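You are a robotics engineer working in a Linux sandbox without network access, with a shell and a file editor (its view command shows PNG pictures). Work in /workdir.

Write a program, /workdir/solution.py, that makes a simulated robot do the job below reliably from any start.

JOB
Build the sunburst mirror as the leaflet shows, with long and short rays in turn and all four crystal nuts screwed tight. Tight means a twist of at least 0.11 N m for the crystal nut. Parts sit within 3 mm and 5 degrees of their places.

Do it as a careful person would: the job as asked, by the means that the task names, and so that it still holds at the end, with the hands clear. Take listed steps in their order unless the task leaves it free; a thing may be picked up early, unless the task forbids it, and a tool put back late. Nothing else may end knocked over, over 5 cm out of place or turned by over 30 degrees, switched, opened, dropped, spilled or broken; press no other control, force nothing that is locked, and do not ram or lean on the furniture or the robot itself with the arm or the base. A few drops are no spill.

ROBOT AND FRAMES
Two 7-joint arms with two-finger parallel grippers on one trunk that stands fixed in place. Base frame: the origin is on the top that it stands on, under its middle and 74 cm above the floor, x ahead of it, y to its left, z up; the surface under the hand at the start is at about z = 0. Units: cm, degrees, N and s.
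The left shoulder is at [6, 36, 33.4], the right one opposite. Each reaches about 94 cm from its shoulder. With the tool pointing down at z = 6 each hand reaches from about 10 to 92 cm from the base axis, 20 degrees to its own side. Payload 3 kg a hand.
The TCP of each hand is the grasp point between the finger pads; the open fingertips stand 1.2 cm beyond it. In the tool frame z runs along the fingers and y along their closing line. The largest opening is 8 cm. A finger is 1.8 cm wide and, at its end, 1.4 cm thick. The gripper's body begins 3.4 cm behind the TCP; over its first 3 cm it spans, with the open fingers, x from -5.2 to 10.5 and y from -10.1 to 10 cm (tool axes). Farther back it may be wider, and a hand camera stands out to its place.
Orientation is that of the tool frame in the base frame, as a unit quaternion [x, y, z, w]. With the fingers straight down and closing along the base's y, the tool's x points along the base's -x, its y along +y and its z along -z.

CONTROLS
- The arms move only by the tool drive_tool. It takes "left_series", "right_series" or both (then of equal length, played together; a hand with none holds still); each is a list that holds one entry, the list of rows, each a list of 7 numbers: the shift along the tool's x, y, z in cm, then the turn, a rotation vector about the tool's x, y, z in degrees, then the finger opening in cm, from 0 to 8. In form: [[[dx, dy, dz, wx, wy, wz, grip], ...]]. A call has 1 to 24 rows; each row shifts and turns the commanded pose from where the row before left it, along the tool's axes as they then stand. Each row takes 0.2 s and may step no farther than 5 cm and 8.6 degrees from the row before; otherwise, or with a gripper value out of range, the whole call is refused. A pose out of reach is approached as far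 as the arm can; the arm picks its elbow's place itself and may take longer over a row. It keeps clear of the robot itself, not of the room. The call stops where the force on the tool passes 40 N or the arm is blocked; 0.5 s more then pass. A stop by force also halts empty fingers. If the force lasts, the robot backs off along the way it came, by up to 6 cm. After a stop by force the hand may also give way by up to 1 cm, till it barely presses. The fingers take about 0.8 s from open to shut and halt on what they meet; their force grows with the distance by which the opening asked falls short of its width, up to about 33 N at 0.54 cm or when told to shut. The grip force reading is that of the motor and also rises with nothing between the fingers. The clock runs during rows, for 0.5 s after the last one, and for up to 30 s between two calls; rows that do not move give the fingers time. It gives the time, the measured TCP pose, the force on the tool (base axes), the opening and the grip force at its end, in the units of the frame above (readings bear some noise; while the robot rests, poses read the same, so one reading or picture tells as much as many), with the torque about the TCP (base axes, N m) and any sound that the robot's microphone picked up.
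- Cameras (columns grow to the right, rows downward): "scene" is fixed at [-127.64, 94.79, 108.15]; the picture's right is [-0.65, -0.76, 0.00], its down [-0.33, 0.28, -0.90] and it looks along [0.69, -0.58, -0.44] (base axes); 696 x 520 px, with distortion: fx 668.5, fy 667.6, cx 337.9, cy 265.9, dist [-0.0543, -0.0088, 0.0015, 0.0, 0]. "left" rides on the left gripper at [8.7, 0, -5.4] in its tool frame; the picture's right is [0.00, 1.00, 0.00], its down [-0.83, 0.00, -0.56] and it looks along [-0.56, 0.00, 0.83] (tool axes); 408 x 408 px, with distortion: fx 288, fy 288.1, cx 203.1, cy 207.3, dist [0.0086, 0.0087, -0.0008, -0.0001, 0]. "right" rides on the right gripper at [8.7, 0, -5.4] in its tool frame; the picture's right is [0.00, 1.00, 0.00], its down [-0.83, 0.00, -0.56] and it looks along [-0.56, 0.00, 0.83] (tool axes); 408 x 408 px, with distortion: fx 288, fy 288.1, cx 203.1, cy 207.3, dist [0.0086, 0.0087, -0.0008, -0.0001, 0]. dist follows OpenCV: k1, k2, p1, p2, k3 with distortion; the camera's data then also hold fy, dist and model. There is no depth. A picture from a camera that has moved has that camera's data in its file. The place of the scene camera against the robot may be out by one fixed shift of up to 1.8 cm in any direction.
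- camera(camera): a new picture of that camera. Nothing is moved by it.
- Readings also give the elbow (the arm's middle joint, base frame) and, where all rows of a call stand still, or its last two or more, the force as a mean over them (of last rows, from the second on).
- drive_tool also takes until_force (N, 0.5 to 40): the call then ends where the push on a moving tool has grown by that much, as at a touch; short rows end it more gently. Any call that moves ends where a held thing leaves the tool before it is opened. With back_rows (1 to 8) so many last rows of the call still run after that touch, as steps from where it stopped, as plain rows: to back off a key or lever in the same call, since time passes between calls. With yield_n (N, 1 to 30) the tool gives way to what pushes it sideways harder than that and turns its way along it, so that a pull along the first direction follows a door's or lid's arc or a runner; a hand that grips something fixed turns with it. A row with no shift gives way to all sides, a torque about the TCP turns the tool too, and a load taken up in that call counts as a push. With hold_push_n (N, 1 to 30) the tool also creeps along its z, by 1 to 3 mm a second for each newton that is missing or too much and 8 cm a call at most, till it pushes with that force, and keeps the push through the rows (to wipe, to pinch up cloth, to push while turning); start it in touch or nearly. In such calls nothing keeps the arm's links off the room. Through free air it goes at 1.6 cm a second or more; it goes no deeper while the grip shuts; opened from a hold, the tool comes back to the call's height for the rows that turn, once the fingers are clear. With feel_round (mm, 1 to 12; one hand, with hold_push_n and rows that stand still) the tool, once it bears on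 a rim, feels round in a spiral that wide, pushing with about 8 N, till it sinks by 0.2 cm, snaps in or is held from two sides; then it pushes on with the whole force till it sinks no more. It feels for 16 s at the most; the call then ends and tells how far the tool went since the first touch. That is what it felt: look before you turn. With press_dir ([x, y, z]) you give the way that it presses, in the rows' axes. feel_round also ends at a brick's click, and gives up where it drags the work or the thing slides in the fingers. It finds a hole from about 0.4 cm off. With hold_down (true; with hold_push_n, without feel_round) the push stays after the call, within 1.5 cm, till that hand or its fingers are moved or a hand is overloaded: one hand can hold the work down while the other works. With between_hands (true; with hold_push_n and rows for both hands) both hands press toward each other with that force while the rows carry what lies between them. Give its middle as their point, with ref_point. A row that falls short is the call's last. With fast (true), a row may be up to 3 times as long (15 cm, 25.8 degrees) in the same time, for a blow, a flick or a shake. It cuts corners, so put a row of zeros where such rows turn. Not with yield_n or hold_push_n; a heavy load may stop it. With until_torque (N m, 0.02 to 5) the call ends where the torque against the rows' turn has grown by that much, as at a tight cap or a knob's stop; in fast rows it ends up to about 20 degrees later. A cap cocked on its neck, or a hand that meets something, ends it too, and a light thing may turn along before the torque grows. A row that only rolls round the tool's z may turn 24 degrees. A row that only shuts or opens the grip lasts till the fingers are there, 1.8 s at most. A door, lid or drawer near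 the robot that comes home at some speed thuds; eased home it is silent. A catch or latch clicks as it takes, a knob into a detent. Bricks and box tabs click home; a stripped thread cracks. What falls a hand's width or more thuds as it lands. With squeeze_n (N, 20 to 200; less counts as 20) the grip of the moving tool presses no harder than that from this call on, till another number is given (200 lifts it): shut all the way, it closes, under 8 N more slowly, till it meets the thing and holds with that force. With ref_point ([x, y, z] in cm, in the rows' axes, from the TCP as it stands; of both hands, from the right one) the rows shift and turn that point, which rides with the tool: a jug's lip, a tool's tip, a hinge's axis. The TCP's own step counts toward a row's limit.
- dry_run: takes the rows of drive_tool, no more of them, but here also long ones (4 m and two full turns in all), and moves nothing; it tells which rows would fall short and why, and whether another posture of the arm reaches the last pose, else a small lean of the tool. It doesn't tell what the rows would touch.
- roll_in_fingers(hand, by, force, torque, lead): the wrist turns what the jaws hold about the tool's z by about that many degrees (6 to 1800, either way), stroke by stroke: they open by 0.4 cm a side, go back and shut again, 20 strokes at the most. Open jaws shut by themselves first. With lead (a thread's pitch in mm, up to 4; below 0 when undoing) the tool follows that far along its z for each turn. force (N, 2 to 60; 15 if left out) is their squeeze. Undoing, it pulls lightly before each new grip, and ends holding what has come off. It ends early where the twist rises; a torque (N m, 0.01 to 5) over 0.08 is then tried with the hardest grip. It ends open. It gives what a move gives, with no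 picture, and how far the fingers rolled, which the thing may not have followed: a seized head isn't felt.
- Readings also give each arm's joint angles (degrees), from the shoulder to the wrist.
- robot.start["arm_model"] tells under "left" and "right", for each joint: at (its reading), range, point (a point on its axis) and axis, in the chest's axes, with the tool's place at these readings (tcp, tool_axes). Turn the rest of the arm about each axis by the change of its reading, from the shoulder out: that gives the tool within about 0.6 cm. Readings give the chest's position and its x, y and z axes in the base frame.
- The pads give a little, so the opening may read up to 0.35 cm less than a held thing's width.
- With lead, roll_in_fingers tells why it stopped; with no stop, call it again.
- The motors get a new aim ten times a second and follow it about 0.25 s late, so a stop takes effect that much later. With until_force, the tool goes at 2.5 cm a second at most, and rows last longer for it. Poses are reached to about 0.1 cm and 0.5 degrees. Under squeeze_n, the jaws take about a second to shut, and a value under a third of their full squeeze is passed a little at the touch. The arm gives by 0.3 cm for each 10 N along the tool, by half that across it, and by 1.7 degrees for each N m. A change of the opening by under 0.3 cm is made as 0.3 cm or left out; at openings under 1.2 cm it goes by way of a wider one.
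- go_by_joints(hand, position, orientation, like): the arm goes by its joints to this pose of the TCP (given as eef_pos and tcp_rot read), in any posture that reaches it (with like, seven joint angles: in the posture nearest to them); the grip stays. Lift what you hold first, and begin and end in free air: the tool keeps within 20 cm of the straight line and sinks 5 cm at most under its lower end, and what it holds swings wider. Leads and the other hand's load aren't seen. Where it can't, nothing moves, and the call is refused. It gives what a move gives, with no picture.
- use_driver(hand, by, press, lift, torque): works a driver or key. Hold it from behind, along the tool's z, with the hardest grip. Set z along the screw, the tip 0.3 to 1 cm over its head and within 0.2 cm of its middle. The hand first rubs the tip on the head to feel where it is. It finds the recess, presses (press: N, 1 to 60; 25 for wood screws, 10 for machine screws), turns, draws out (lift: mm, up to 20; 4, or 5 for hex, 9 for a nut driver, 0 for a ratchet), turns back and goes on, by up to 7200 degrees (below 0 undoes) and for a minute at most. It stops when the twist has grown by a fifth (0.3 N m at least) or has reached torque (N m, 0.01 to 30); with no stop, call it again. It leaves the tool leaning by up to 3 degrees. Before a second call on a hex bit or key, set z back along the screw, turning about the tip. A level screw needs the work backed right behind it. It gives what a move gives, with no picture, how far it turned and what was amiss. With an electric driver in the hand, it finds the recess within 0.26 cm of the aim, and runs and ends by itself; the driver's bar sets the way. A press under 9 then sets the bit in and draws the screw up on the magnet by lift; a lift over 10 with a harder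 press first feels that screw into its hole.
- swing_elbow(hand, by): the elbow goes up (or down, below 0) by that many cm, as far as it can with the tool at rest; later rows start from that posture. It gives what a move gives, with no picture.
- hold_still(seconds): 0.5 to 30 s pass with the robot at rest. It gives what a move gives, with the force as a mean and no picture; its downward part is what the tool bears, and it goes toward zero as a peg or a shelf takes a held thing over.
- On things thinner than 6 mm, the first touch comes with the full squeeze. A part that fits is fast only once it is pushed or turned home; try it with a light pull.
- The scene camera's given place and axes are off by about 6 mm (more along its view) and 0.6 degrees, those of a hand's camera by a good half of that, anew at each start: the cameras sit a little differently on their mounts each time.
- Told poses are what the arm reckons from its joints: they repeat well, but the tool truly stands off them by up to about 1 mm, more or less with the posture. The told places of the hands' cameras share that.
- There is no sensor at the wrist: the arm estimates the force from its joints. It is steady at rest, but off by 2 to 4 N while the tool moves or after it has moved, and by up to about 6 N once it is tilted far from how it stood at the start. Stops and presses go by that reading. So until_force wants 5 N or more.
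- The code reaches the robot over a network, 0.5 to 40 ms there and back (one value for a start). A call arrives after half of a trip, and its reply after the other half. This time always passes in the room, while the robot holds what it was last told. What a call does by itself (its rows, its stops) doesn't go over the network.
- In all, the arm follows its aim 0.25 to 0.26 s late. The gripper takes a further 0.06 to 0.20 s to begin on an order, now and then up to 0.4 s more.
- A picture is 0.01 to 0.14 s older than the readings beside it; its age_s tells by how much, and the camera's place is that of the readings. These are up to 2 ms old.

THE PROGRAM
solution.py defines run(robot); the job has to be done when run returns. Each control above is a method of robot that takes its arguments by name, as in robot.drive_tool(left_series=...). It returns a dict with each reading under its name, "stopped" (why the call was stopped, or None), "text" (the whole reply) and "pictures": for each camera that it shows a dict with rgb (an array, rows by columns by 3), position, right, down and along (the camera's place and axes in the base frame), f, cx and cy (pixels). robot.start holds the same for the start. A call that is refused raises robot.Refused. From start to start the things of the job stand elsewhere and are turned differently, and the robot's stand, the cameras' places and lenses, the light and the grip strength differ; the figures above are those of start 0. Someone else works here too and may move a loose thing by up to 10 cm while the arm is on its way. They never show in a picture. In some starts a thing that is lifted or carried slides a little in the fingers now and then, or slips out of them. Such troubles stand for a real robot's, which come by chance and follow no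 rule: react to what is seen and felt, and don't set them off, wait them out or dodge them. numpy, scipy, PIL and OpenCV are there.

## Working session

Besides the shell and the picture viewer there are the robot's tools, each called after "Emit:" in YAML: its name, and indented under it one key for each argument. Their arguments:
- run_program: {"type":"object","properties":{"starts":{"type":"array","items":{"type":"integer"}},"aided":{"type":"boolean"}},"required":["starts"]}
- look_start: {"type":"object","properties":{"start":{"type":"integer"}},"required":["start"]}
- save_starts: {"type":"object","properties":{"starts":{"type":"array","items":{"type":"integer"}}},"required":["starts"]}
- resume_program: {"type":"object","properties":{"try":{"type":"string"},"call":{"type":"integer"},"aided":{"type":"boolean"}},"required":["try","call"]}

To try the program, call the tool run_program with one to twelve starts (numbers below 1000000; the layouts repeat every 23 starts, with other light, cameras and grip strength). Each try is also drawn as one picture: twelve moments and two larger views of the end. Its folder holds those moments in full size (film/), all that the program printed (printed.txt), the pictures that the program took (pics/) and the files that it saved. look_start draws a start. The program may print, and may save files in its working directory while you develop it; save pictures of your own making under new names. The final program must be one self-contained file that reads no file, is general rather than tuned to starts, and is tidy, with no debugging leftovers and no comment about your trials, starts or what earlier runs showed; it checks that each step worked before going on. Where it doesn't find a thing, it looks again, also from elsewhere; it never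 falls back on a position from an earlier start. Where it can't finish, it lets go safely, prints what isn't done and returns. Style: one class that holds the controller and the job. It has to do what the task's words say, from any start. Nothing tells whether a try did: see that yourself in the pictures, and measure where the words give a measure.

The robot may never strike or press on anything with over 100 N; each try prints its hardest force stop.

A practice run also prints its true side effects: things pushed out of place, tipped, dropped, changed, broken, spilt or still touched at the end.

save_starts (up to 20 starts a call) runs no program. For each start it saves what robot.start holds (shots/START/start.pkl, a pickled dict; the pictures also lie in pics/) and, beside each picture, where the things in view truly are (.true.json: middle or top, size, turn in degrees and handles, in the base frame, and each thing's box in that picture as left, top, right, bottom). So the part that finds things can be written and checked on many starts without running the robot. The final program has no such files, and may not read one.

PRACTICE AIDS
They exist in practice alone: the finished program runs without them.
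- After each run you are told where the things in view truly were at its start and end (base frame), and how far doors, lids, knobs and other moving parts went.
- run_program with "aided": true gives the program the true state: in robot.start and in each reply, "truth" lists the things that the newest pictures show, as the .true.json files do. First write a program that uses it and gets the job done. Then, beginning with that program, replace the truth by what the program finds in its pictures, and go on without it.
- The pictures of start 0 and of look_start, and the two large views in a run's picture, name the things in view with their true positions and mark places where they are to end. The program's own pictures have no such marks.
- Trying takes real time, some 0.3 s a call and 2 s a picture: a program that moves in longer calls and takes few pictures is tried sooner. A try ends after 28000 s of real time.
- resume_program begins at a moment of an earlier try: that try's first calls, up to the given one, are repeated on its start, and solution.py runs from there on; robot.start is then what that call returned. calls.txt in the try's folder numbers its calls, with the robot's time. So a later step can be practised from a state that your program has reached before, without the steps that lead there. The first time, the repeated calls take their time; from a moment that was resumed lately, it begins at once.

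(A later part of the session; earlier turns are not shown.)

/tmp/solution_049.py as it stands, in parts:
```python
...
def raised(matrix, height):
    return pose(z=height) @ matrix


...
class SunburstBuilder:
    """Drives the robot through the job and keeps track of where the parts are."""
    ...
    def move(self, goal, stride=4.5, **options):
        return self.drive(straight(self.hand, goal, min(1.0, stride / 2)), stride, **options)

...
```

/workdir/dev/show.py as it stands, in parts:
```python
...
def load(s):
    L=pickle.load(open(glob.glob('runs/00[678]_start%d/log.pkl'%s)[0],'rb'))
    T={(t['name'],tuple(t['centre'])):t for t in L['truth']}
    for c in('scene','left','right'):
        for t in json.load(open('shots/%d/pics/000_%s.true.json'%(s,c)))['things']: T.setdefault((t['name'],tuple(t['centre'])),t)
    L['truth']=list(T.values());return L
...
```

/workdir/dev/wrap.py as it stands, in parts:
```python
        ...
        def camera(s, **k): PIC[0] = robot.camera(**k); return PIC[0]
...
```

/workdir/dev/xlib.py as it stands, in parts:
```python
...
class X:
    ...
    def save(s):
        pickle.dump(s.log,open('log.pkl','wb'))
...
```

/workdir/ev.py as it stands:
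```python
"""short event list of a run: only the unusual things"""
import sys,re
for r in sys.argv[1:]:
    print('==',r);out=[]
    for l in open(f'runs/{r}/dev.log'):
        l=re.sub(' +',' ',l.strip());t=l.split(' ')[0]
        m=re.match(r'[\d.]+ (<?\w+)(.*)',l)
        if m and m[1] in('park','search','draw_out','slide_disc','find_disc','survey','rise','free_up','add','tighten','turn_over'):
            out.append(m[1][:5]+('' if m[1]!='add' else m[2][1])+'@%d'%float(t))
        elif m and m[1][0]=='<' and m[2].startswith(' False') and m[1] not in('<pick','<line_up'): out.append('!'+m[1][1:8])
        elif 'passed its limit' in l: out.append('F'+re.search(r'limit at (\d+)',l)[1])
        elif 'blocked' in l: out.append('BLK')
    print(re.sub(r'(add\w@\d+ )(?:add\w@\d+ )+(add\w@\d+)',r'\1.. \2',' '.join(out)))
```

Emit:
run_program:
  starts: [257,251]

```text
start 257: the program ran to its end; ended at 1755 s after 814 calls; force stops 0; side effects: none; picture: runs/050_start257/film.png
truly, at the start (base frame, cm): backing disc middle [23.9, -34.9, 1.7], turned -86.0 degrees; short silver ray middle [25.0, -17.6, 0.6], turned 84.0 degrees; long gold ray middle [28.9, -9.1, 0.6], turned 92.0 degrees; short silver ray middle [34.5, -16.9, 0.6], turned 112.0 degrees; long gold ray middle [37.3, -4.9, 0.6], turned 87.0 degrees; short silver ray middle [42.9, -11.6, 0.6], turned 73.0 degrees; long gold ray middle [12.6, -57.1, 0.6], turned -122.0 degrees; short silver ray middle [22.8, -57.1, 0.6], turned -65.0 degrees; long gold ray middle [28.6, -60.5, 0.6], turned -84.0 degrees; short silver ray middle [32.2, -56.9, 0.6], turned -90.0 degrees; long gold ray middle [36.3, -58.3, 0.6], turned -80.0 degrees; short silver ray middle [41.2, -56.9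, 0.6], turned -90.0 degrees; gold-rimmed mirror middle [36.2, -75.5, 0.8], turned -82.0 degrees; copper bezel middle [21.5, 8.3, 0.8], turned -80.0 degrees; crystal nut middle [7.5, -66.2, 1.6], turned -86.0 degrees; crystal nut middle [16.0, -68.9, 1.6], turned -82.0 degrees
truly, at the end (base frame, cm): backing disc middle [46.6, -3.0, 1.7], turned -48.0 degrees; long gold ray middle [37.1, 0.0, 1.2], turned 162.0 degrees; short silver ray middle [40.8, 3.3, 1.2], turned 133.0 degrees; long gold ray middle [54.1, 3.8, 1.2], turned 42.0 degrees; short silver ray middle [54.9, -1.2, 1.2], turned 12.0 degrees; long gold ray middle [56.2, -6.0, 1.2], turned -18.0 degrees; short silver ray middle [49.2, 5.1, 1.2], turned 72.0 degrees; long gold ray middle [39.2, -9.8, 1.2], turned -137.0 degrees; short silver ray middle [38.1, -4.9, 1.2], turned -167.0 degrees; long gold ray middle [44.5, 6.8, 1.2], turned 102.0 degrees; short silver ray middle [52.4, -9.3, 1.2], turned -47.0 degrees; long gold ray middle [48.8, -12.8, 1.2], turned -78.0 degrees; short silver ray middle [44.0, -11.3, 1.2], turned -108.0 degrees; gold-rimmed mirror middle [46.6, -3.1, 2.6], turned -13.0 degrees; copper bezel middle [46.6, -3.0, 2.9], turned -138.0 degrees; crystal nut middle [43.5, -7.8, 4.1], turned -144.0 degrees
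t 1755.0 fitted 18 cpu 43

start 251: the program ran to its end; ended at 1751 s after 865 calls; force stops 2, the hardest at 52 N; side effects: none; picture: runs/050_start251/film.png
truly, at the start (base frame, cm): backing disc middle [26.4, 18.1, 1.7], turned -80.0 degrees; short silver ray middle [18.2, 36.3, 0.6], turned 123.0 degrees; long gold ray middle [27.5, 41.8, 0.6], turned 90.0 degrees; short silver ray middle [31.7, 42.4, 0.6], turned 98.0 degrees; long gold ray middle [36.1, 43.6, 0.6], turned 97.0 degrees; short silver ray middle [40.9, 48.5, 0.6], turned 96.0 degrees; long gold ray middle [10.9, -1.0, 0.6], turned -100.0 degrees; short silver ray middle [23.7, -2.4, 0.6], turned -94.0 degrees; long gold ray middle [17.4, -3.3, 0.6], turned -70.0 degrees; short silver ray middle [32.3, -6.1, 0.6], turned -76.0 degrees; long gold ray middle [27.7, -5.5, 0.6], turned -90.0 degrees; short silver ray middle [46.0, 0.2, 0.6], turned -66.0 degrees; gold-rimmed mirror middle [40.7, -17.9, 0.8], turned -93.0 degrees; copper bezel middle [32.2, 66.6, 0.8], turned -104.0 degrees; crystal nut middle [10.9, -16.2, 1.6], turned -60.0 degrees; crystal nut middle [11.1, -24.2, 1.6], turned -120.0 degrees
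truly, at the end (base frame, cm): backing disc middle [39.4, -7.1, 1.7], turned -77.0 degrees; long gold ray middle [32.6, 0.3, 1.2], turned 133.0 degrees; short silver ray middle [31.2, -4.7, 1.2], turned 164.0 degrees; long gold ray middle [29.7, -9.4, 1.2], turned -167.0 degrees; short silver ray middle [45.6, -1.3, 1.2], turned 43.0 degrees; long gold ray middle [49.2, -4.8, 1.2], turned 14.0 degrees; short silver ray middle [37.5, 1.2, 1.2], turned 103.0 degrees; long gold ray middle [42.4, 2.5, 1.2], turned 73.0 degrees; short silver ray middle [41.4, -15.4, 1.2], turned -77.0 degrees; long gold ray middle [46.3, -14.4, 1.2], turned -47.0 degrees; short silver ray middle [47.6, -9.6, 1.2], turned -17.0 degrees; long gold ray middle [36.5, -16.7, 1.2], turned -106.0 degrees; short silver ray middle [33.2, -12.9, 1.2], turned -137.0 degrees; gold-rimmed mirror middle [39.5, -7.2, 2.6], turned -54.0 degrees; copper bezel middle [39.4, -7.2, 2.9], turned -167.0 degrees; crystal nut middle [42.1, -12.1, 4.1], turned -134.0 degrees
t 1750.6 fitted 18 cpu 59
```

```bash
cd /workdir && python ev.py 050_start257 050_start251 && grep -n "passed its limit" runs/050_start251/dev.log | cut -c1-420; cat L.sh
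```

```text
== 050_start257
surve@9 rise@73 park@90 park@106 park@123 rise@134 !close_o searc@153 park@169 rise@180 park@196 slide@206 find_@236 addl@254 !sink addl@281 addl@300 rise@300 addl@335 rise@335 addl@372 park@382 addl@390 addl@406 rise@406 park@426 addl@438 adds@459 rise@459 adds@495 adds@517 rise@517 !sink adds@567 rise@567 adds@600 rise@600 adds@635 rise@635 free_@647 draw_@647 searc@663 adds@667 addm@706 rise@706 addb@742 addn@762 rise@762 !turn_nu addn@941 rise@941 !turn_nu addn@1118 rise@1118 !turn_nu addn@1300 rise@1300 park@1323 addn@1330 !turn_nu tight@1489 !tighten tight@1541 !tighten tight@1585 !tighten tight@1632 !tighten tight@1679 tight@1698 tight@1717 tight@1734 rise@1752
== 050_start251
surve@7 rise@76 park@98 park@113 park@129 park@148 park@169 slide@183 find_@209 addl@228 addl@253 rise@253 addl@288 rise@288 addl@322 rise@322 park@340 addl@351 addl@371 free_@372 draw_@372 F52 F49 searc@386 rise@386 addl@397 free_@399 draw_@399 searc@417 addl@422 rise@422 addl@452 rise@452 free_@464 draw_@464 searc@483 addl@486 park@497 addl@505 .. adds@591 rise@591 park@609 adds@619 adds@638 free_@638 draw_@638 searc@664 adds@668 park@680 adds@689 adds@714 rise@714 free_@726 draw_@726 searc@740 adds@743 park@754 adds@763 .. addb@815 rise@815 addn@851 !turn_nu addn@998 rise@998 !turn_nu addn@1163 rise@1163 !turn_nu addn@1333 park@1343 addn@1352 !turn_nu tight@1509 !tighten tight@1550 !tighten tight@1591 !tighten tight@1633 !tighten tight@1673 tight@1695 tight@1713 tight@1730 rise@1748
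428: 383.8         .256 drive 2 (10.95,1.36,2.79 y-146.3 t19.8) w0.00 F [1.5, 0.5, -0.4] T 0.07 q [  29   56  162   43 -117] stopped in row 2 (left hand): the force on the tool passed its limit at 52 N (the readings are from after the stop); the commanded pose is now the measured one
429: 384.4         .257 drive 19 (10.95,1.32,2.68 y-146.3 t19.9) w0.00 F [2.0, -0.2, -2.0] T -0.02 q [  30   55  162   43 -117] stopped in row 1 (left hand): the force on the tool passed its limit at 49 N (the readings are from after the stop); the commanded pose is now the measured one
#!/bin/bash
# L.sh RUN t0 t1 [width]
sed -E 's/ +/ /g; s/-0\. /0 /g; s/ 0\. / 0 /g' runs/$1/dev.log | awk -v a=$2 -v b=$3 '$1+0>=a&&$1+0<=b' | cut -c1-${4:-190}
```

```bash
cd /workdir && cat runs/049_start257/pics/012_right.json | head -c 900; echo; cat dev/wrap.py; cat dev/m9.py; cat dev/m5.py
```

```text
{"position": [11.35, -66.3, 39.8], "right": [0.9848, 0.1733, 0.0017], "down": [0.1718, -0.977, 0.1262], "along": [0.0236, -0.124, -0.992], "f": 288.0, "cx": 203.1, "cy": 207.3, "fy": 288.1, "dist": [0.0086, 0.0087, -0.0008, -0.0001, 0], "model": "radial", "age_s": 0.026}


# ================= development wrapper =================
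import pickle, time, traceback, os
np.set_printoptions(precision=2, suppress=True, linewidth=200)
LOG = open('dev.log', 'w'); VIEWS = []; JOB = [None]; DEPTH = [0]
def say(*a):
    j = JOB[0]
    print('%6.1f' % j.reading['time'], '  ' * DEPTH[0] + ' '.join(str(x) for x in a), file=LOG, flush=True)
def P(T): return '(%.2f,%.2f,%.2f y%.1f t%.1f)' % (*T[:3, 3], yaw_of(T), tilt_of(T))
def S(x):
    if isinstance(x, np.ndarray) and x.shape == (4, 4): return P(x)
    if isinstance(x, SimpleNamespace): return '%s%s' % (x.kind, P(x.pose)) if hasattr(x, 'kind') else 'v%s' % getattr(x, 'number', '?')
    if isinstance(x, np.ndarray) and x.size > 20: return 'arr'
    if isinstance(x, (list, tuple)): return '[' + ' '.join(map(S, x[:8])) + ']'
    return str(x)
def trace(name):
    f = getattr(SunburstBuilder, name)
    def g(self, *a, **k):
        say(name, *map(S, a)); DEPTH[0] += 1; t = time.process_time()
        try: r = f(self, *a, **k)
        finally: DEPTH[0] -= 1
        t = time.process_time() - t
        if r is not None and r is not True or t > 9: say('<' + name, S(r), 'cpu%.0f' % t)
        return r
    setattr(SunburstBuilder, name, g)
for n in TRACED:
    if hasattr(SunburstBuilder, n): trace(n)
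_call = SunburstBuilder.call
def call(self, control, **k):
    _call(self, control, **k); r = self.reading; s = self.side; JOB[0].calls += 1
    note = r['stopped'] or ''
    if control not in ('drive_tool', 'go_by_joints', 'hold_still', 'swing_elbow') or 'out of reach' in r['text'] or k.get('feel_round'):
        note += ' | ' + ' '.join(l for l in r['text'].split('\n') if not l.startswith(('left_', 'right_', 'chest', 'head', 'time', 'right joints', 'left joints')))
    say('.%d %s' % (JOB[0].calls, control[:5]), len(k[s + '_series'][0]) if control == 'drive_tool' else '', P(self.hand), 'w%.2f' % self.width, 'F', r[s + '_force'], 'T', r[s + '_wrist_torque'][2], 'q', np.round(r[s + '_joint angles']).astype(int)[[1, 2, 3, 4, 6]], note)
SunburstBuilder.call = call
_look = SunburstBuilder.look
def look(self):
    v = _look(self); v.number = len(VIEWS); JOB[0].calls += 1
    VIEWS.append(dict(pic=PIC[0]['pictures'][self.side], hand=v.hand, opening=v.opening, mount=self.mount, tone=self.tone, fits=[], truth=PIC[0].get('truth'), time=self.reading['time'],
                      held=self.held and SimpleNamespace(**vars(self.held)), disc=self.disc and self.disc.pose, fitted=[SimpleNamespace(**vars(p)) for p in self.fitted], loose=[SimpleNamespace(**vars(p)) for p in self.loose]))
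    say('look v%d' % v.number, )
    return v
SunburstBuilder.look = look
_fit = fit_edges
def fit_edges(views, kind, start, *a, **k):
    f = _fit(views, kind, start, *a, **k); who = sys._getframe(1).f_code.co_name
    if who not in ('fit_rough', 'calibrate') or sys._getframe(2).f_code.co_name in ('<genexpr>', 'calibrate_close') and (who == 'calibrate' or a[0][5] == 8):
        say('fit', kind, 'q%.2f n%d' % (f.quality, f.count), 'd', offset(start, f.pose), P(f.pose), '' if f.mount is None else offset(np.eye(4), f.mount))
        for v in views: VIEWS[v.number]['fits'].append((kind, f.pose, f.quality, who))
    return f
import sys
PIC = [None]
def checkpoint(job, name):
    state = {k: v for k, v in vars(job).items() if k not in ('robot', 'reading') and not callable(v)}
    pickle.dump(state, open('state_%s_%d.pkl' % (name, job.calls), 'wb')); say('CHECKPOINT', name, job.calls)
def run(robot):
    class Proxy:
        def __getattr__(s, n): return getattr(robot, n)
        def camera(s, **k): PIC[0] = robot.camera(**k); return PIC[0]
    job = SunburstBuilder.__new__(SunburstBuilder)
    if RESUME:
        vars(job).update(pickle.loads(RESUME)); job.robot = Proxy(); job.reading = robot.start
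    else:
        job.__init__(Proxy()); job.calls = 0
    JOB[0] = job
    try: main(job)
    except Exception:
        say(traceback.format_exc()); print(traceback.format_exc().strip().split('\n')[-1][:120])
    finally:
        print('t', job.reading['time'], 'fitted', len(job.fitted), 'cpu %.0f' % time.process_time())
        for n in range(0, len(VIEWS), 60): pickle.dump(VIEWS[n:n + 60], open('views%02d.pkl' % (n // 60), 'wb'))
        if job.ground is not None: checkpoint(job, 'end')
def main(j):
    j.mirages=[];j.missed=[]
    try:
        in_vain=0
        while j.lacking() or not j.tighten_nuts():
            n=len(j.fitted);j.add(j.lacking()[0]);in_vain=0 if len(j.fitted)>n else in_vain+1
            if in_vain>12: raise RuntimeError('vain')
    finally:
        checkpoint(j,'last');j.withdraw()
def main(j):
    try: j.build()
    finally:
        if j.ground is not None: checkpoint(j,'last')
        j.withdraw()
```

```bash
cd /workdir && cp /tmp/solution_049.py solution.py && ./L.sh 050_start251 370 420 170 | head -70; cat > dev/pl.py <<'E'
import sys,glob,json,numpy as np
d='runs/'+sys.argv[1]
T={int(l.split()[0]):float(l.split()[1]) for l in open(d+'/calls.txt')}
out=[]
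for f in sorted(glob.glob(d+'/pics/*.json')):
    n=int(f.split('/')[-1][:3]);j=json.load(open(f))
    if n==0: continue
    R=np.array([j['right'],j['down'],j['along']]).T@np.array([[0,1,0],[-.83,0,-.56],[-.56,0,.83]])
    p=np.array(j['position'])-R@[8.7,0,-5.4]
    out.append('%d@%d(%.0f,%.0f,%.1f t%.0f)'%(n,T.get(n,-1),*p,np.degrees(np.arccos(min(1,-R[2,2])))))
print(' '.join(out))
E
python dev/pl.py 049_start257
```

```text
 370.3 .246 drive 2 (32.02,-9.49,1.99 y-167.0 t0.1) w2.43 F [2.3, 0.5, 0.7] T 0.19 q [ 37 32 127 -45 -75] 
 371.4 .247 drive 3 (31.94,-9.45,6.99 y-166.9 t0.1) w2.43 F [1.8, -0.6, -1.1] T -0.06 q [ 31 39 130 -39 -80] 
 371.4 check_seated long ray(34.84,-8.93,2.22 y-166.8 t0.1)
 371.4 look v61
 371.4 fit disc q1.00 n126 d [-0.01 -0.02 0 0 -0.01 0.04] (40.09,-7.65,-0.00 y13.1 t0.0) 
 371.4 fit long ray q1.00 n65 d [-0.02 0.01 0 0. -0.02 0 ] (34.95,-8.86,0.59 y-166.9 t0.0) 
 371.4 add long ray
 371.4 pick long ray(11.53,3.68,0.00 y-99.6 t0.0)
 371.4 turn_to (11.53,3.68,0.00 y-99.6 t0.0)
 372.8 .249 swing (31.95,-9.48,7.01 y-166.9 t0.1) w2.43 F [1.7, -0.3, 0.0] T -0.08 q [ 25 18 132 -17 -95] | left hand out of reach, approached as far as the arm can: row 
 372.8 free_up long ray(11.53,3.68,0.00 y-99.6 t0.0)
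 372.8 draw_out long ray(11.53,3.68,0.00 y-99.6 t0.0) (10.79,1.18,2.24 y-146.9 t20.0) (6.06,3.50,0.00 y0.0 t0.0)
 376.0 .250 drive 2 (31.96,-9.48,7.00 y-166.9 t0.1) w0.00 F [1.7, -0.3, -0.1] T -0.08 q [ 25 18 132 -17 -95] 
 377.9 .251 drive 7 (12.61,2.48,7.88 y-147.3 t19.6) w0.00 F [1.7, -0.8, -0.9] T -0.09 q [ 12 77 165 50 -120] 
 377.9 recognise long ray(11.53,3.68,0.00 y-99.6 t0.0)
 377.9 look v62
 377.9 <recognise True cpu0
 379.3 .253 drive 4 (10.76,1.13,3.53 y-146.7 t20.5) w0.00 F [3.6, -1.0, 0.5] T -0.06 q [ 27 57 162 44 -117] 
 380.4 .254 drive 3 (10.85,1.20,3.01 y-146.0 t20.0) w0.00 F [3.1, -2.7, 1.1] T 0.0 q [ 28 56 161 44 -117] 
 382.2 .255 drive 9 (10.89,1.23,2.68 y-146.3 t19.9) w0.00 F [0.8, -1.5, -0.2] T 0.04 q [ 30 55 161 43 -117] stopped in row 7 (left hand): the force on the tool changed by
 383.8 .256 drive 2 (10.95,1.36,2.79 y-146.3 t19.8) w0.00 F [1.5, 0.5, -0.4] T 0.07 q [ 29 56 162 43 -117] stopped in row 2 (left hand): the force on the tool passed its 
 384.4 .257 drive 19 (10.95,1.32,2.68 y-146.3 t19.9) w0.00 F [2.0, -0.2, -2.0] T -0.02 q [ 30 55 162 43 -117] stopped in row 1 (left hand): the force on the tool passed i
 386.6 .258 drive 3 (10.97,1.31,8.75 y-146.2 t20.0) w0.00 F [1.1, 0.7, -1.8] T 0.01 q [ 12 82 165 49 -115] 
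 386.6 search (11.68,3.83,0.00 y-99.2 t0.0)
 386.6 search_around (11.68,3.83,0.00 y-99.2 t0.0)
 386.6 rise
 390.1 .259 drive 13 (21.33,-6.29,33.05 y-70.0 t20.1) w0.00 F [2.0, -1.1, -1.8] T -0.02 q [ 6 135 121 -4 4] 
 394.6 .260 go_by (21.32,-6.28,33.05 y-70.1 t20.3) w0.00 F [0.9, -1.1, -1.1] T -0.1 q [ -4 1 121 0 0] 
 396.2 .261 drive 5 (12.56,-1.14,21.95 y-79.9 t24.7) w0.00 F [1.2, -1.1, -0.5] T 0.15 q [ -5 7 140 1 0] 
 397.9 .262 drive 2 (12.54,-1.13,21.98 y-79.9 t24.8) w8.01 F [1.1, -1.0, -0.6] T 0.12 q [ -5 7 140 1 0] 
 397.9 look v63
 397.9 fit disc q0.10 n1 d [-0.01 -0.02 0 0. 0 0.03] (40.08,-7.68,0.00 y13.1 t0.0) 
 397.9 fit disc q0.00 n0 d [0. 0 0. 0 0. 0.] (40.48,-7.56,0.00 y13.1 t0.0) 
 397.9 fit disc q0.00 n0 d [0. 0 0. 0 0. 0.] (40.21,-7.27,0.00 y13.1 t0.0) 
 397.9 fit disc q0.00 n1 d [-0.03 -0.05 0 0. 0 0.06] (39.80,-7.41,0.00 y13.2 t0.0) 
 397.9 fit disc q0.20 n2 d [ 0.06 0.1 0 0 0 -0.14] (39.74,-7.62,-0.00 y12.9 t0.0) 
 397.9 fit disc q0.10 n1 d [-0.03 -0.06 0 0. 0 0.08] (39.96,-8.09,0.00 y13.2 t0.0) 
 397.9 fit disc q0.00 n0 d [0. 0 0. 0 0. 0.] (40.37,-7.94,0.00 y13.1 t0.0) 
 397.9 <pick False cpu2
 397.9 add long ray
 397.9 pick long ray(11.62,3.74,0.00 y-99.4 t0.0)
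 397.9 turn_to (11.62,3.74,0.00 y-99.4 t0.0)
 399.8 .264 drive 2 (12.54,-1.13,21.97 y-79.9 t24.8) w2.37 F [1.2, -1.0, -0.5] T 0.11 q [ -5 7 140 1 0] 
 399.8 free_up long ray(11.62,3.74,0.00 y-99.4 t0.0)
 399.8 draw_out long ray(11.62,3.74,0.00 y-99.4 t0.0) (10.90,2.48,2.14 y-146.7 t10.0) (6.76,1.81,0.00 y0.0 t0.0)
 402.6 .265 drive 2 (12.54,-1.13,21.96 y-79.9 t24.8) w0.00 F [1.2, -1.2, -0.5] T 0.13 q [ -5 7 140 1 0] 
 406.1 .266 drive 15 (11.86,3.08,8.08 y-146.8 t10.0) w0.00 F [1.5, -1.9, 0.0] T -0.05 q [ 2 32 166 47 -108] 
 406.1 recognise long ray(11.62,3.74,0.00 y-99.4 t0.0)
 406.1 look v64
 406.1 <recognise True cpu0
 408.0 .268 drive 4 (10.80,2.47,3.46 y-146.3 t9.8) w0.00 F [1.3, 0.2, 0.3] T 0.02 q [ 17 37 164 37 -101] 
 409.1 .269 drive 3 (10.86,2.55,2.90 y-146.4 t9.9) w0.00 F [0.9, 0.9, 0.1] T -0.02 q [ 19 38 164 37 -102] 
 410.9 .270 drive 9 (10.80,2.55,2.56 y-146.4 t10.2) w0.00 F [0.1, 4.8, 9.6] T -0.05 q [ 20 38 164 36 -102] stopped in row 7 (left hand): the force on the tool changed by 
 411.8 .271 drive 2 (10.81,2.54,2.56 y-146.4 t10.2) w0.00 F [1.3, 1.3, 3.1] T -0.1 q [ 20 38 163 36 -102] 
 416.1 .272 drive 19 (17.52,4.20,2.54 y-146.4 t10.1) w0.00 F [-1.6, -1.4, 5.8] T 0.12 q [ 19 34 163 30 -108] 
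 417.2 .273 drive 3 (17.53,4.25,8.33 y-146.3 t10.2) w0.00 F [3.1, -0.4, -0.2] T -0.09 q [ 2 46 165 39 -111] 
 417.2 search (18.23,5.46,0.00 y-99.1 t0.0)
 417.2 search_around (18.23,5.46,0.00 y-99.1 t0.0)
6@9(40,-36,45.0 t24) 12@17(12,-72,31.1 t27) 15@20(30,-63,31.0 t27) 19@22(41,-46,31.0 t27) 22@25(41,-26,31.0 t27) 26@29(30,-9,31.0 t27) 29@32(13,-1,31.0 t27) 33@36(24,13,34.1 t15) 36@39(45,-1,34.0 t15) 40@43(57,-23,34.1 t14) 43@45(57,-49,34.1 t15) 47@66(45,-71,34.0 t14) 50@70(26,-84,34.0 t14) 56@75(33,-34,17.9 t28) 61@82(29,-46,9.1 t24) 64@84(31,-35,6.0 t24) 68@88(27,-23,9.1 t24) 75@96(32,-11,31.0 t27) 80@103(29,-11,7.6 t0) 88@112(15,-1,3.2 t0) 96@121(37,-7,7.6 t0) 105@134(34,17,3.1 t0) 113@144(43,-12,7.4 t0) 121@153(26,20,3.1 t0) 132@169(38,-19,31.0 t27) 137@173(35,-17,7.5 t0) 145@179(39,-45,3.1 t0) 156@190(34,-13,31.0 t27) 160@196(25,-15,7.3 t22) 182@234(13,15,22.1 t9) 187@241(31,-34,9.0 t22) 201@258(48,4,22.0 t25) 204@261(54,4,18.1 t28) 207@263(47,-3,9.2 t0) 211@267(47,-3,6.0 t0) 214@271(47,-3,9.1 t0) 217@276(47,-3,7.1 t0) 222@281(15,-1,7.5 t0) 230@291(55,5,4.0 t0) 232@292(53,3,3.8 t0) 235@295(53,3,2.2 t0) 238@299(53,3,7.1 t0) 241@310(34,17,7.5 t0) 249@318(57,-6,3.9 t0) 251@318(55,-5,3.6 t0) 253@323(55,-5,2.1 t0) 256@328(55,-5,7.1 t0) 263@336(33,-60,31.1 t27) 267@344(28,-59,7.6 t0) 277@354(44,8,4.1 t0) 279@358(45,6,3.7 t0) 281@361(45,6,2.2 t0) 284@364(45,6,7.0 t0) 292@373(37,-55,31.0 t27) 296@377(36,-55,7.7 t12) 305@387(48,-13,4.0 t12) 307@390(48,-11,4.0 t12) 309@390(48,-11,2.4 t12) 312@398(48,-11,7.4 t12) 315@401(16,-13,7.3 t21) 323@411(26,-8,3.4 t22) 330@422(26,-8,7.6 t0) 337@429(36,1,3.9 t0) 339@434(39,0,3.7 t0) 343@438(39,0,2.2 t0) 346@442(39,0,7.2 t0) 353@457(23,-68,31.0 t27) 357@461(12,-58,6.9 t32) 365@469(39,-28,3.4 t32) 372@478(39,-28,7.6 t0) 381@487(38,-10,3.9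 t0) 383@493(40,-8,3.7 t0) 385@494(40,-8,2.1 t0) 388@497(40,-8,7.1 t0) 397@506(20,-3,31.0 t27) 401@512(27,20,7.6 t0) 408@519(50,8,3.9 t0) 410@525(49,5,3.6 t0) 412@527(49,5,2.1 t0) 415@532(49,5,7.0 t0) 418@534(16,17,7.6 t0) 427@544(57,-0,3.9 t0) 429@546(57,-0,3.9 t0) 431@549(55,-1,3.7 t0) 433@551(55,-1,2.3 t0) 436@559(55,-1,7.2 t0) 443@567(40,-47,31.1 t27) 447@572(39,-45,7.5 t0) 455@581(39,6,3.8 t0) 457@584(41,4,3.7 t0) 459@585(41,4,2.2 t0) 462@596(41,4,7.2 t0) 469@604(36,-56,31.0 t27) 473@606(32,-57,7.7 t0) 481@622(54,-11,4.0 t0) 483@624(52,-9,3.8 t0) 485@625(52,-9,2.2 t0) 489@633(52,-9,7.0 t0) 495@640(29,-63,31.0 t27) 499@643(23,-58,7.7 t11) 507@660(36,-5,4.2 t11) 510@664(36,-5,4.2 t13) 512@666(38,-4,3.9 t13) 515@667(38,-4,2.5 t14) 518@677(38,-4,7.5 t14) 525@685(38,-52,31.0 t26) 530@690(41,-56,8.1 t10) 541@709(40,-52,22.1 t24) 545@714(36,-54,7.6 t0) 554@723(43,-13,4.0 t0) 557@729(44,-11,3.7 t0) 559@731(44,-10,2.2 t0) 562@734(44,-10,7.2 t0) 567@740(51,1,18.0 t24) 574@748(28,-65,31.0 t27) 578@753(33,-78,7.9 t0) 587@770(47,-7,6.3 t0) 589@798(48,-7,7.1 t0) 591@827(48,-7,6.5 t0) 593@856(48,-7,4.4 t0) 596@886(48,-6,9.4 t0) 600@917(15,11,8.0 t0) 607@926(46,5,6.6 t0) 609@927(46,4,6.0 t0) 611@929(46,4,4.2 t0) 614@933(45,4,9.1 t0) 622@944(23,-68,31.0 t27) 626@948(23,-66,9.0 t0) 634@955(42,1,7.7 t0) 636@955(42,1,6.9 t0) 654@985(42,1,10.7 t0) 661@993(16,-71,31.0 t27) 665@997(16,-69,9.0 t0) 676@1016(44,-52,22.0 t25) 680@1019(40,-53,9.0 t0) 684@1026(45,-55,22.0 t25) 688@1032(41,-61,22.1 t25) 692@1036(47,-49,22.0 t9) 697@1042(39,-54,7.5 t12) 713@1063(36,-62,22.0 t25) 717@1069(32,-57,8.9 t0) 721@1072(36,-60,22.0 t25) 725@1105(31,-65,22.0 t25) 729@1162(40,-54,22.1 t25) 733@1221(33,-62,5.4 t50) 741@1231(39,-73,3.4 t28) 749@1238(40,-74,8.9 t0) 762@1259(46,-25,22.0 t24) 766@1262(41,-26,9.0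 t0) 773@1348(52,-6,7.4 t0) 775@1375(52,-6,6.9 t0) 794@1423(52,-6,10.8 t0) 801@1430(23,-68,31.0 t27) 805@1434(26,-73,9.0 t0) 809@1438(28,-77,22.0 t25) 813@1450(26,-73,9.1 t0) 822@1482(50,2,7.3 t0) 824@1502(50,2,7.0 t0) 841@1628(50,2,10.7 t0) 848@1648(14,-71,31.0 t27) 852@1694(8,-67,9.1 t11) 859@1729(10,-70,4.0 t11) 866@1747(10,-70,9.0 t0) 876@1794(44,-8,7.4 t0) 878@1810(44,-8,6.9 t0) 895@1851(44,-8,10.7 t0) 898@1853(44,-7,8.6 t0) 909@1875(50,2,8.8 t0) 917@-1(52,-6,8.7 t0) 928@-1(42,0,8.7 t0) 938@-1(44,-8,8.9 t0) 946@-1(50,2,8.6 t0) 955@-1(52,-6,8.8 t0) 963@-1(42,0,8.7 t0) 971@-1(44,-8,8.8 t0)
```

```bash
cd /workdir && cat > dev/pm.py <<'E'
import sys,glob
from PIL import Image,ImageDraw
ns=sys.argv[2].split(',');c=4 if len(ns)>9 else 3 if len(ns)>4 else 2
W=Image.new('RGB',(c*408,-(-len(ns)//c)*408))
for i,n in enumerate(ns):
    im=Image.open(glob.glob('runs/%s/pics/%03d_*.png'%(sys.argv[1],int(n)))[0]).convert('RGB');ImageDraw.Draw(im).text((5,5),n,fill=(255,0,0))
    W.paste(im,(i%c*408,i//c*408))
W.save('v/a.png')
E
python dev/pm.py 049_start257 665,676,680,684,697,713,717,721,733,741,762,766; sed -n 625,735p runs/049_start257/calls.txt | awk '{printf "%s:%s:%s ", $1,$2,substr($4,1,4)}'
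```

```text
625:946.5:dry_ 626:948.1:driv 627:948.1:came 628:948.4:dry_ 629:950.0:driv 630:951.7:driv 631:951.7:came 632:952.4:dry_ 633:954.1:driv 634:955.0:driv 635:955.0:came 636:955.8:dry_ 637:958.5:driv 638:959.4:driv 639:959.4:came 640:967.7:driv 641:967.8:dry_ 642:970.7:driv 643:970.8:came 644:971.8:driv 645:974.4:driv 646:975.5:driv 647:976.8:driv 648:978.4:dry_ 649:981.2:driv 650:984.8:driv 651:984.9:dry_ 652:984.9:dry_ 653:984.9:dry_ 654:985.0:dry_ 655:988.3:driv 656:988.4:dry_ 657:989.9:driv 658:991.6:driv 659:991.6:came 660:993.8:driv 661:993.9:dry_ 662:995.6:driv 663:995.6:came 664:996.0:dry_ 665:997.7:driv 666:999.2:driv 667:999.2:came 668:1000.0:dry_ 669:1001.6:driv 670:1002.5:driv 671:1002.5:came 672:1003.3:dry_ 673:1005.6:driv 674:1006.5:driv 675:1006.5:came 676:1016.5:driv 677:1016.5:dry_ 678:1018.2:driv 679:1018.3:came 680:1019.3:driv 681:1021.8:driv 682:1023.0:driv 683:1024.5:driv 684:1026.2:dry_ 685:1029.9:driv 686:1030.0:came 687:1031.1:driv 688:1032.6:driv 689:1034.1:driv 690:1035.4:driv 691:1036.5:driv 692:1036.5:dry_ 693:1038.2:driv 694:1038.2:came 695:1039.6:driv 696:1041.5:driv 697:1042.9:driv 698:1043.8:driv 699:1043.9:dry_ 700:1049.2:driv 701:1050.9:driv 702:1052.0:driv 703:1053.3:driv 704:1053.3:dry_ 705:1054.9:driv 706:1056.6:driv 707:1056.6:came 708:1058.4:driv 709:1058.4:dry_ 710:1060.0:driv 711:1060.0:came 712:1061.4:driv 713:1063.3:driv 714:1064.6:driv 715:1065.5:driv 716:1065.6:dry_ 717:1069.1:driv 718:1069.2:came 719:1070.2:driv 720:1070.2:came 721:1072.1:driv 722:1075.8:driv 723:1076.8:hold 724:1104.6:roll 725:1105.5:driv 726:1132.9:roll 727:1133.8:driv 728:1161.7:roll 729:1162.6:driv 730:1191.0:roll 731:1191.9:driv 732:1220.2:roll 733:1221.1:driv 734:1222.0:driv 735:1223.4:driv 
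```

View /workdir/v/a.png

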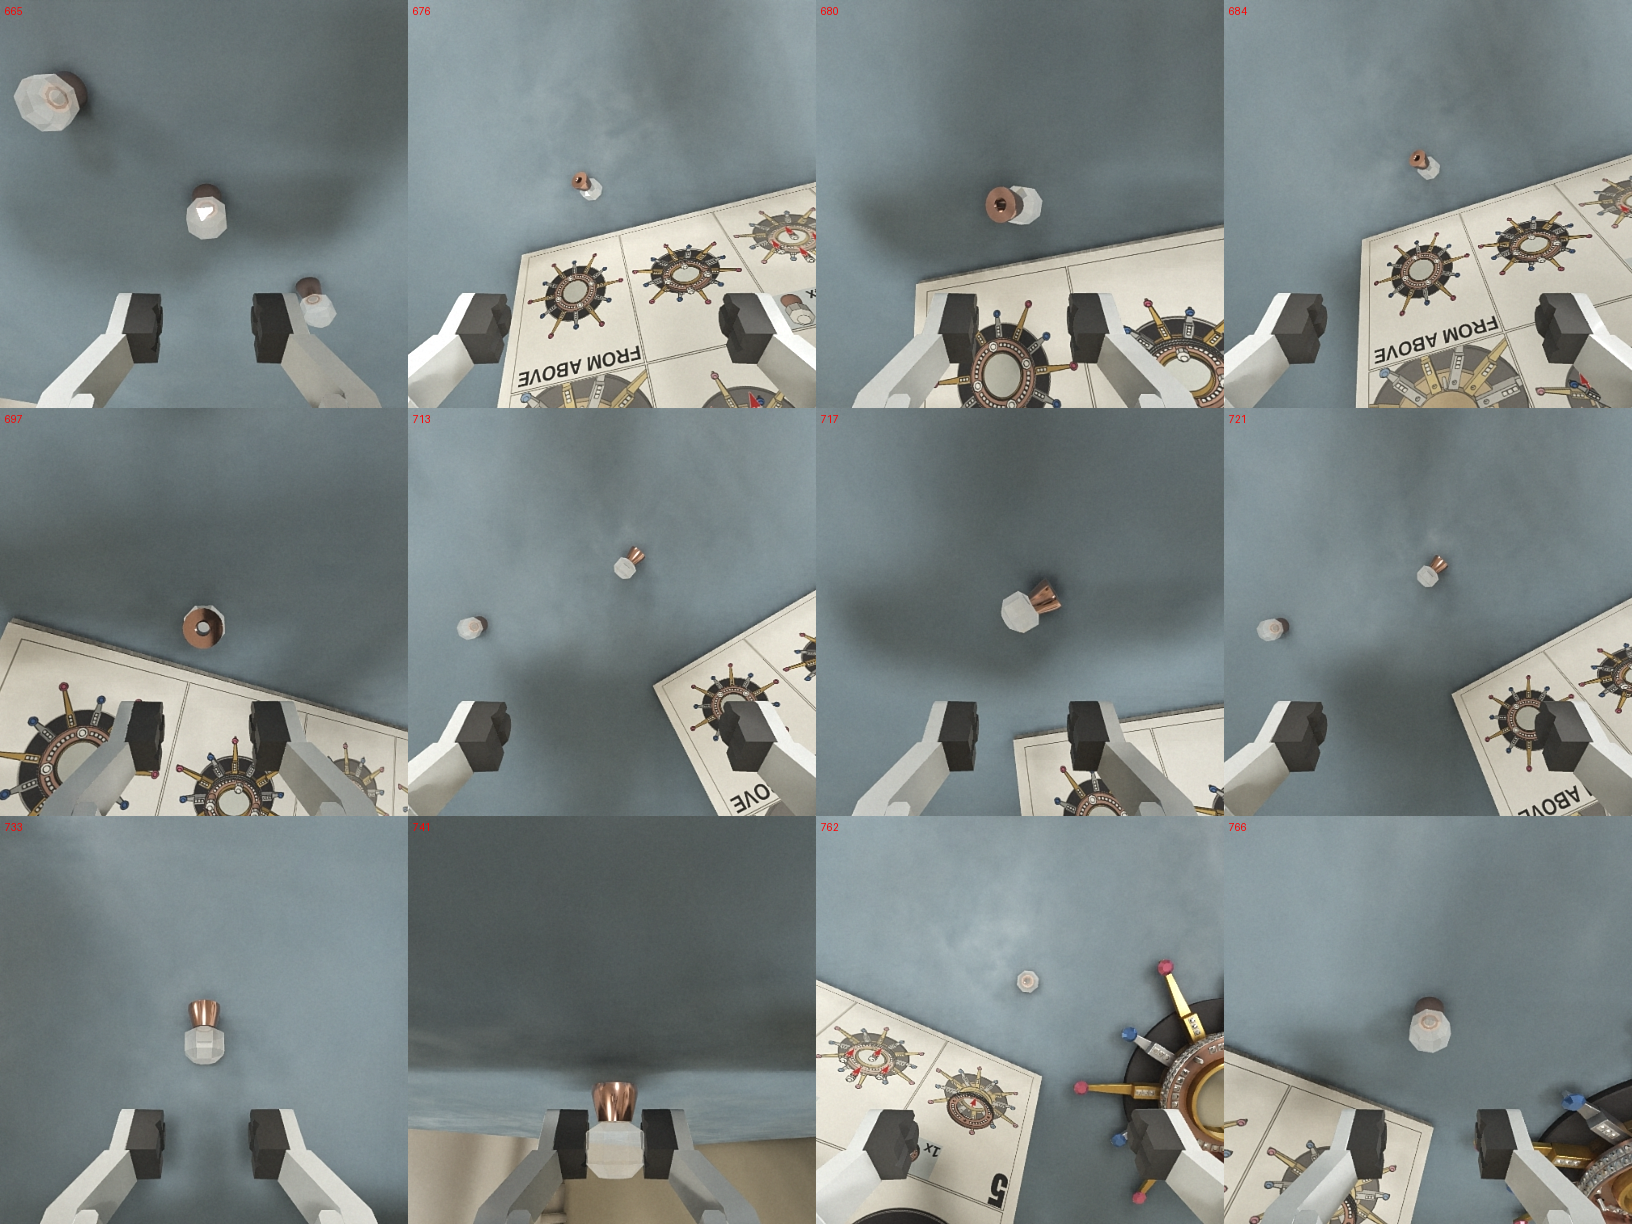

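```bash
cd /workdir && cat > solution.py <<'E'
def run(robot):
    print("\n".join(l for l in robot.start["text"].split("\n") if not l.startswith("left")))
    robot.camera(camera="scene"); robot.camera(camera="right")
E
```

```text
(no output)
```

Emit:
resume_program:
  try: "049_start257"
  call: 649

```text
start 257: the program ran to its end; ended at 981 s after 2 calls; force stops 0; side effects: none; picture: runs/051_start257/film.png
truly, at the start (base frame, cm): backing disc middle [23.9, -34.9, 1.7], turned -86.0 degrees; short silver ray middle [25.0, -17.6, 0.6], turned 84.0 degrees; long gold ray middle [28.9, -9.1, 0.6], turned 92.0 degrees; short silver ray middle [34.5, -16.9, 0.6], turned 112.0 degrees; long gold ray middle [37.3, -4.9, 0.6], turned 87.0 degrees; short silver ray middle [42.9, -11.6, 0.6], turned 73.0 degrees; long gold ray middle [12.6, -57.1, 0.6], turned -122.0 degrees; short silver ray middle [22.8, -57.1, 0.6], turned -65.0 degrees; long gold ray middle [28.6, -60.5, 0.6], turned -84.0 degrees; short silver ray middle [32.2, -56.9, 0.6], turned -90.0 degrees; long gold ray middle [36.3, -58.3, 0.6], turned -80.0 degrees; short silver ray middle [41.2, -56.9, 0.6], turned -90.0 degrees; gold-rimmed mirror middle [36.2, -75.5, 0.8], turned -82.0 degrees; copper bezel middle [21.5, 8.3, 0.8], turned -80.0 degrees; crystal nut middle [7.5, -66.2, 1.6], turned -86.0 degrees; crystal nut middle [16.0, -68.9, 1.6], turned -82.0 degrees
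truly, at the end (base frame, cm): backing disc middle [46.8, -2.5, 1.7], turned -47.0 degrees; long gold ray middle [37.2, 0.4, 1.2], turned 163.0 degrees; short silver ray middle [41.0, 3.7, 1.2], turned 133.0 degrees; long gold ray middle [56.4, -5.4, 1.2], turned -17.0 degrees; long gold ray middle [39.5, -9.4, 1.2], turned -137.0 degrees; short silver ray middle [38.4, -4.4, 1.2], turned -167.0 degrees; long gold ray middle [44.6, 7.3, 1.2], turned 103.0 degrees; short silver ray middle [52.6, -8.8, 1.2], turned -47.0 degrees; long gold ray middle [49.1, -12.3, 1.2], turned -77.0 degrees; short silver ray middle [44.3, -10.6, 1.2], turned -107.0 degrees; gold-rimmed mirror middle [46.9, -2.5, 2.7], turned -14.0 degrees; copper bezel middle [46.8, -2.5, 3.0], turned -137.0 degrees; crystal nut middle [7.5, -66.2, 1.6], turned -86.0 degrees; crystal nut middle [31.9, -56.4, 1.0], turned -170.0 degrees; crystal nut middle [42.0, 0.5, 4.2], turned 11.0 degrees; crystal nut middle [26.1, -72.9, 1.6], turned -95.0 degrees
time: 981.2
right_eef_pos: [31.73, -58.52, 3.55]
right_tcp_rot: [0.522, 0.846, -0.054, 0.091]
right_force: [1.3, -0.2, 0.2]
right_wrist_torque: [0.29, 0.14, -0.12]
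right_width: 0.0
right_finger_force: 21.4
right_joint angles: [-17.5, 22.3, -10.9, 143.8, 146.7, -5.1, -111.0]
right_elbow: [24.11, -43.4, 59.61]
right joints allow a turn about the tool's z of: [250.0, -170.0]
chest position: [0.03, 0.01, 33.41]
chest axes: [[1.0, 0.0, 0.0], [0.0, 1.0, 0.0001], [0.0, -0.0001, 1.0]]
stopped in row 12 (right hand): the held thing left the tool; the commanded pose is now the measured one
```

```bash
cd /workdir && cp /tmp/solution_049.py solution.py; ls runs | tail -1
```

```text
051_start257
```

```bash
cd /workdir && cp /tmp/solution_049.py solution.py && cat >> solution.py <<'E'

def run(robot):
    j = SunburstBuilder(robot); j.opening = 0.0
    def show(): print(" | ".join(l for l in j.reading["text"].split("\n") if not l.startswith(("left", "chest"))))
    j.move(raised(j.hand, 4), 2.0); show()
    robot.camera(camera="scene"); robot.camera(camera="right")
E
python - <<'E'
import pickle,numpy as np
s=pickle.load(open('shots/100/start.pkl','rb'));print(s['arm_model']['right']['range'])
E
```

```text
[[-164.0, 164.0], [-99.0, 99.0], [-164.0, 164.0], [6.0, 174.0], [-164.0, 164.0], [-33.0, 179.0], [-209.0, 119.0]]
```

Emit:
resume_program:
  try: "049_start257"
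  call: 649

```text
start 257: the program ran to its end; ended at 983 s after 3 calls; force stops 0; side effects: sb knob1 is still touched; picture: runs/052_start257/film.png
truly, at the start (base frame, cm): backing disc middle [23.9, -34.9, 1.7], turned -86.0 degrees; short silver ray middle [25.0, -17.6, 0.6], turned 84.0 degrees; long gold ray middle [28.9, -9.1, 0.6], turned 92.0 degrees; short silver ray middle [34.5, -16.9, 0.6], turned 112.0 degrees; long gold ray middle [37.3, -4.9, 0.6], turned 87.0 degrees; short silver ray middle [42.9, -11.6, 0.6], turned 73.0 degrees; long gold ray middle [12.6, -57.1, 0.6], turned -122.0 degrees; short silver ray middle [22.8, -57.1, 0.6], turned -65.0 degrees; long gold ray middle [28.6, -60.5, 0.6], turned -84.0 degrees; short silver ray middle [32.2, -56.9, 0.6], turned -90.0 degrees; long gold ray middle [36.3, -58.3, 0.6], turned -80.0 degrees; short silver ray middle [41.2, -56.9, 0.6], turned -90.0 degrees; gold-rimmed mirror middle [36.2, -75.5, 0.8], turned -82.0 degrees; copper bezel middle [21.5, 8.3, 0.8], turned -80.0 degrees; crystal nut middle [7.5, -66.2, 1.6], turned -86.0 degrees; crystal nut middle [16.0, -68.9, 1.6], turned -82.0 degrees
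truly, at the end (base frame, cm): backing disc middle [46.8, -2.5, 1.7], turned -47.0 degrees; long gold ray middle [37.2, 0.4, 1.2], turned 163.0 degrees; short silver ray middle [55.3, -0.6, 1.2], turned 13.0 degrees; long gold ray middle [54.2, 4.3, 1.2], turned 43.0 degrees; short silver ray middle [41.0, 3.7, 1.2], turned 133.0 degrees; long gold ray middle [56.4, -5.4, 1.2], turned -17.0 degrees; short silver ray middle [49.4, 5.7, 1.2], turned 73.0 degrees; long gold ray middle [39.5, -9.4, 1.2], turned -137.0 degrees; short silver ray middle [38.4, -4.4, 1.2], turned -167.0 degrees; long gold ray middle [44.6, 7.3, 1.2], turned 103.0 degrees; short silver ray middle [52.6, -8.8, 1.2], turned -47.0 degrees; long gold ray middle [49.1, -12.3, 1.2], turned -77.0 degrees; short silver ray middle [44.3, -10.6, 1.2], turned -107.0 degrees; gold-rimmed mirror middle [46.9, -2.5, 2.7], turned -14.0 degrees; copper bezel middle [46.8, -2.5, 3.0], turned -137.0 degrees; crystal nut middle [7.5, -66.2, 1.6], turned -86.0 degrees
time: 982.8 | right_eef_pos: [31.25, -58.67, 6.6] | right_tcp_rot: [0.551, 0.828, -0.057, 0.087] | right_force: [0.5, -0.4, 0.5] | right_wrist_torque: [0.1, 0.0, -0.04] | right_width: 1.98 | right_finger_force: 29.1 | right_joint angles: [-25.4, 16.6, -2.6, 145.7, 141.0, -10.7, -102.6] | right_elbow: [21.1, -43.59, 61.31] | right joints allow a turn about the tool's z of: [240.0, -360.0]
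```

```bash
cd /workdir && cp /tmp/solution_049.py solution.py; ls runs | tail -1
```

```text
052_start257
```

```bash
cd /workdir && cat > solution.py <<'E'
def run(robot):
    print(" | ".join(l for l in robot.start["text"].split("\n") if not l.startswith(("left","chest"))))
    robot.camera(camera="scene"); robot.camera(camera="right")
E
```

```text
(no output)
```

Emit:
resume_program:
  try: "049_start257"
  call: 650

```text
start 257: the program ran to its end; ended at 985 s after 2 calls; force stops 0; side effects: sb knob1 is still touched; picture: runs/053_start257/film.png
truly, at the start (base frame, cm): backing disc middle [23.9, -34.9, 1.7], turned -86.0 degrees; short silver ray middle [25.0, -17.6, 0.6], turned 84.0 degrees; long gold ray middle [28.9, -9.1, 0.6], turned 92.0 degrees; short silver ray middle [34.5, -16.9, 0.6], turned 112.0 degrees; long gold ray middle [37.3, -4.9, 0.6], turned 87.0 degrees; short silver ray middle [42.9, -11.6, 0.6], turned 73.0 degrees; long gold ray middle [12.6, -57.1, 0.6], turned -122.0 degrees; short silver ray middle [22.8, -57.1, 0.6], turned -65.0 degrees; long gold ray middle [28.6, -60.5, 0.6], turned -84.0 degrees; short silver ray middle [32.2, -56.9, 0.6], turned -90.0 degrees; long gold ray middle [36.3, -58.3, 0.6], turned -80.0 degrees; short silver ray middle [41.2, -56.9, 0.6], turned -90.0 degrees; gold-rimmed mirror middle [36.2, -75.5, 0.8], turned -82.0 degrees; copper bezel middle [21.5, 8.3, 0.8], turned -80.0 degrees; crystal nut middle [7.5, -66.2, 1.6], turned -86.0 degrees; crystal nut middle [16.0, -68.9, 1.6], turned -82.0 degrees
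truly, at the end (base frame, cm): backing disc middle [46.8, -2.5, 1.7], turned -47.0 degrees; long gold ray middle [37.2, 0.4, 1.2], turned 163.0 degrees; short silver ray middle [55.3, -0.6, 1.2], turned 13.0 degrees; long gold ray middle [54.2, 4.3, 1.2], turned 43.0 degrees; short silver ray middle [41.0, 3.7, 1.2], turned 133.0 degrees; long gold ray middle [56.4, -5.4, 1.2], turned -17.0 degrees; short silver ray middle [49.4, 5.7, 1.2], turned 73.0 degrees; long gold ray middle [39.5, -9.4, 1.2], turned -137.0 degrees; short silver ray middle [38.4, -4.4, 1.2], turned -167.0 degrees; long gold ray middle [44.6, 7.3, 1.2], turned 103.0 degrees; short silver ray middle [52.6, -8.8, 1.2], turned -47.0 degrees; long gold ray middle [49.1, -12.3, 1.2], turned -77.0 degrees; short silver ray middle [44.3, -10.6, 1.2], turned -107.0 degrees; gold-rimmed mirror middle [46.9, -2.5, 2.7], turned -14.0 degrees; copper bezel middle [46.8, -2.5, 3.0], turned -137.0 degrees; crystal nut middle [7.5, -66.2, 1.6], turned -86.0 degrees
time: 985.3 | right_eef_pos: [31.26, -58.7, 6.6] | right_tcp_rot: [0.551, 0.828, -0.057, 0.088] | right_force: [0.8, 0.2, -1.1] | right_wrist_torque: [0.19, 0.05, 0.01] | right_width: 1.98 | right_finger_force: 29.2 | right_joint angles: [-25.4, 16.6, -2.6, 145.6, 141.0, -10.7, -102.6] | right_elbow: [21.11, -43.6, 61.31] | right joints allow a turn about the tool's z of: [240.0, -360.0]
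```

```bash
cd /workdir && cp solution.py /tmp/peek.py; cp /tmp/solution_049.py solution.py; ls runs | tail -1
```

```text
053_start257
```

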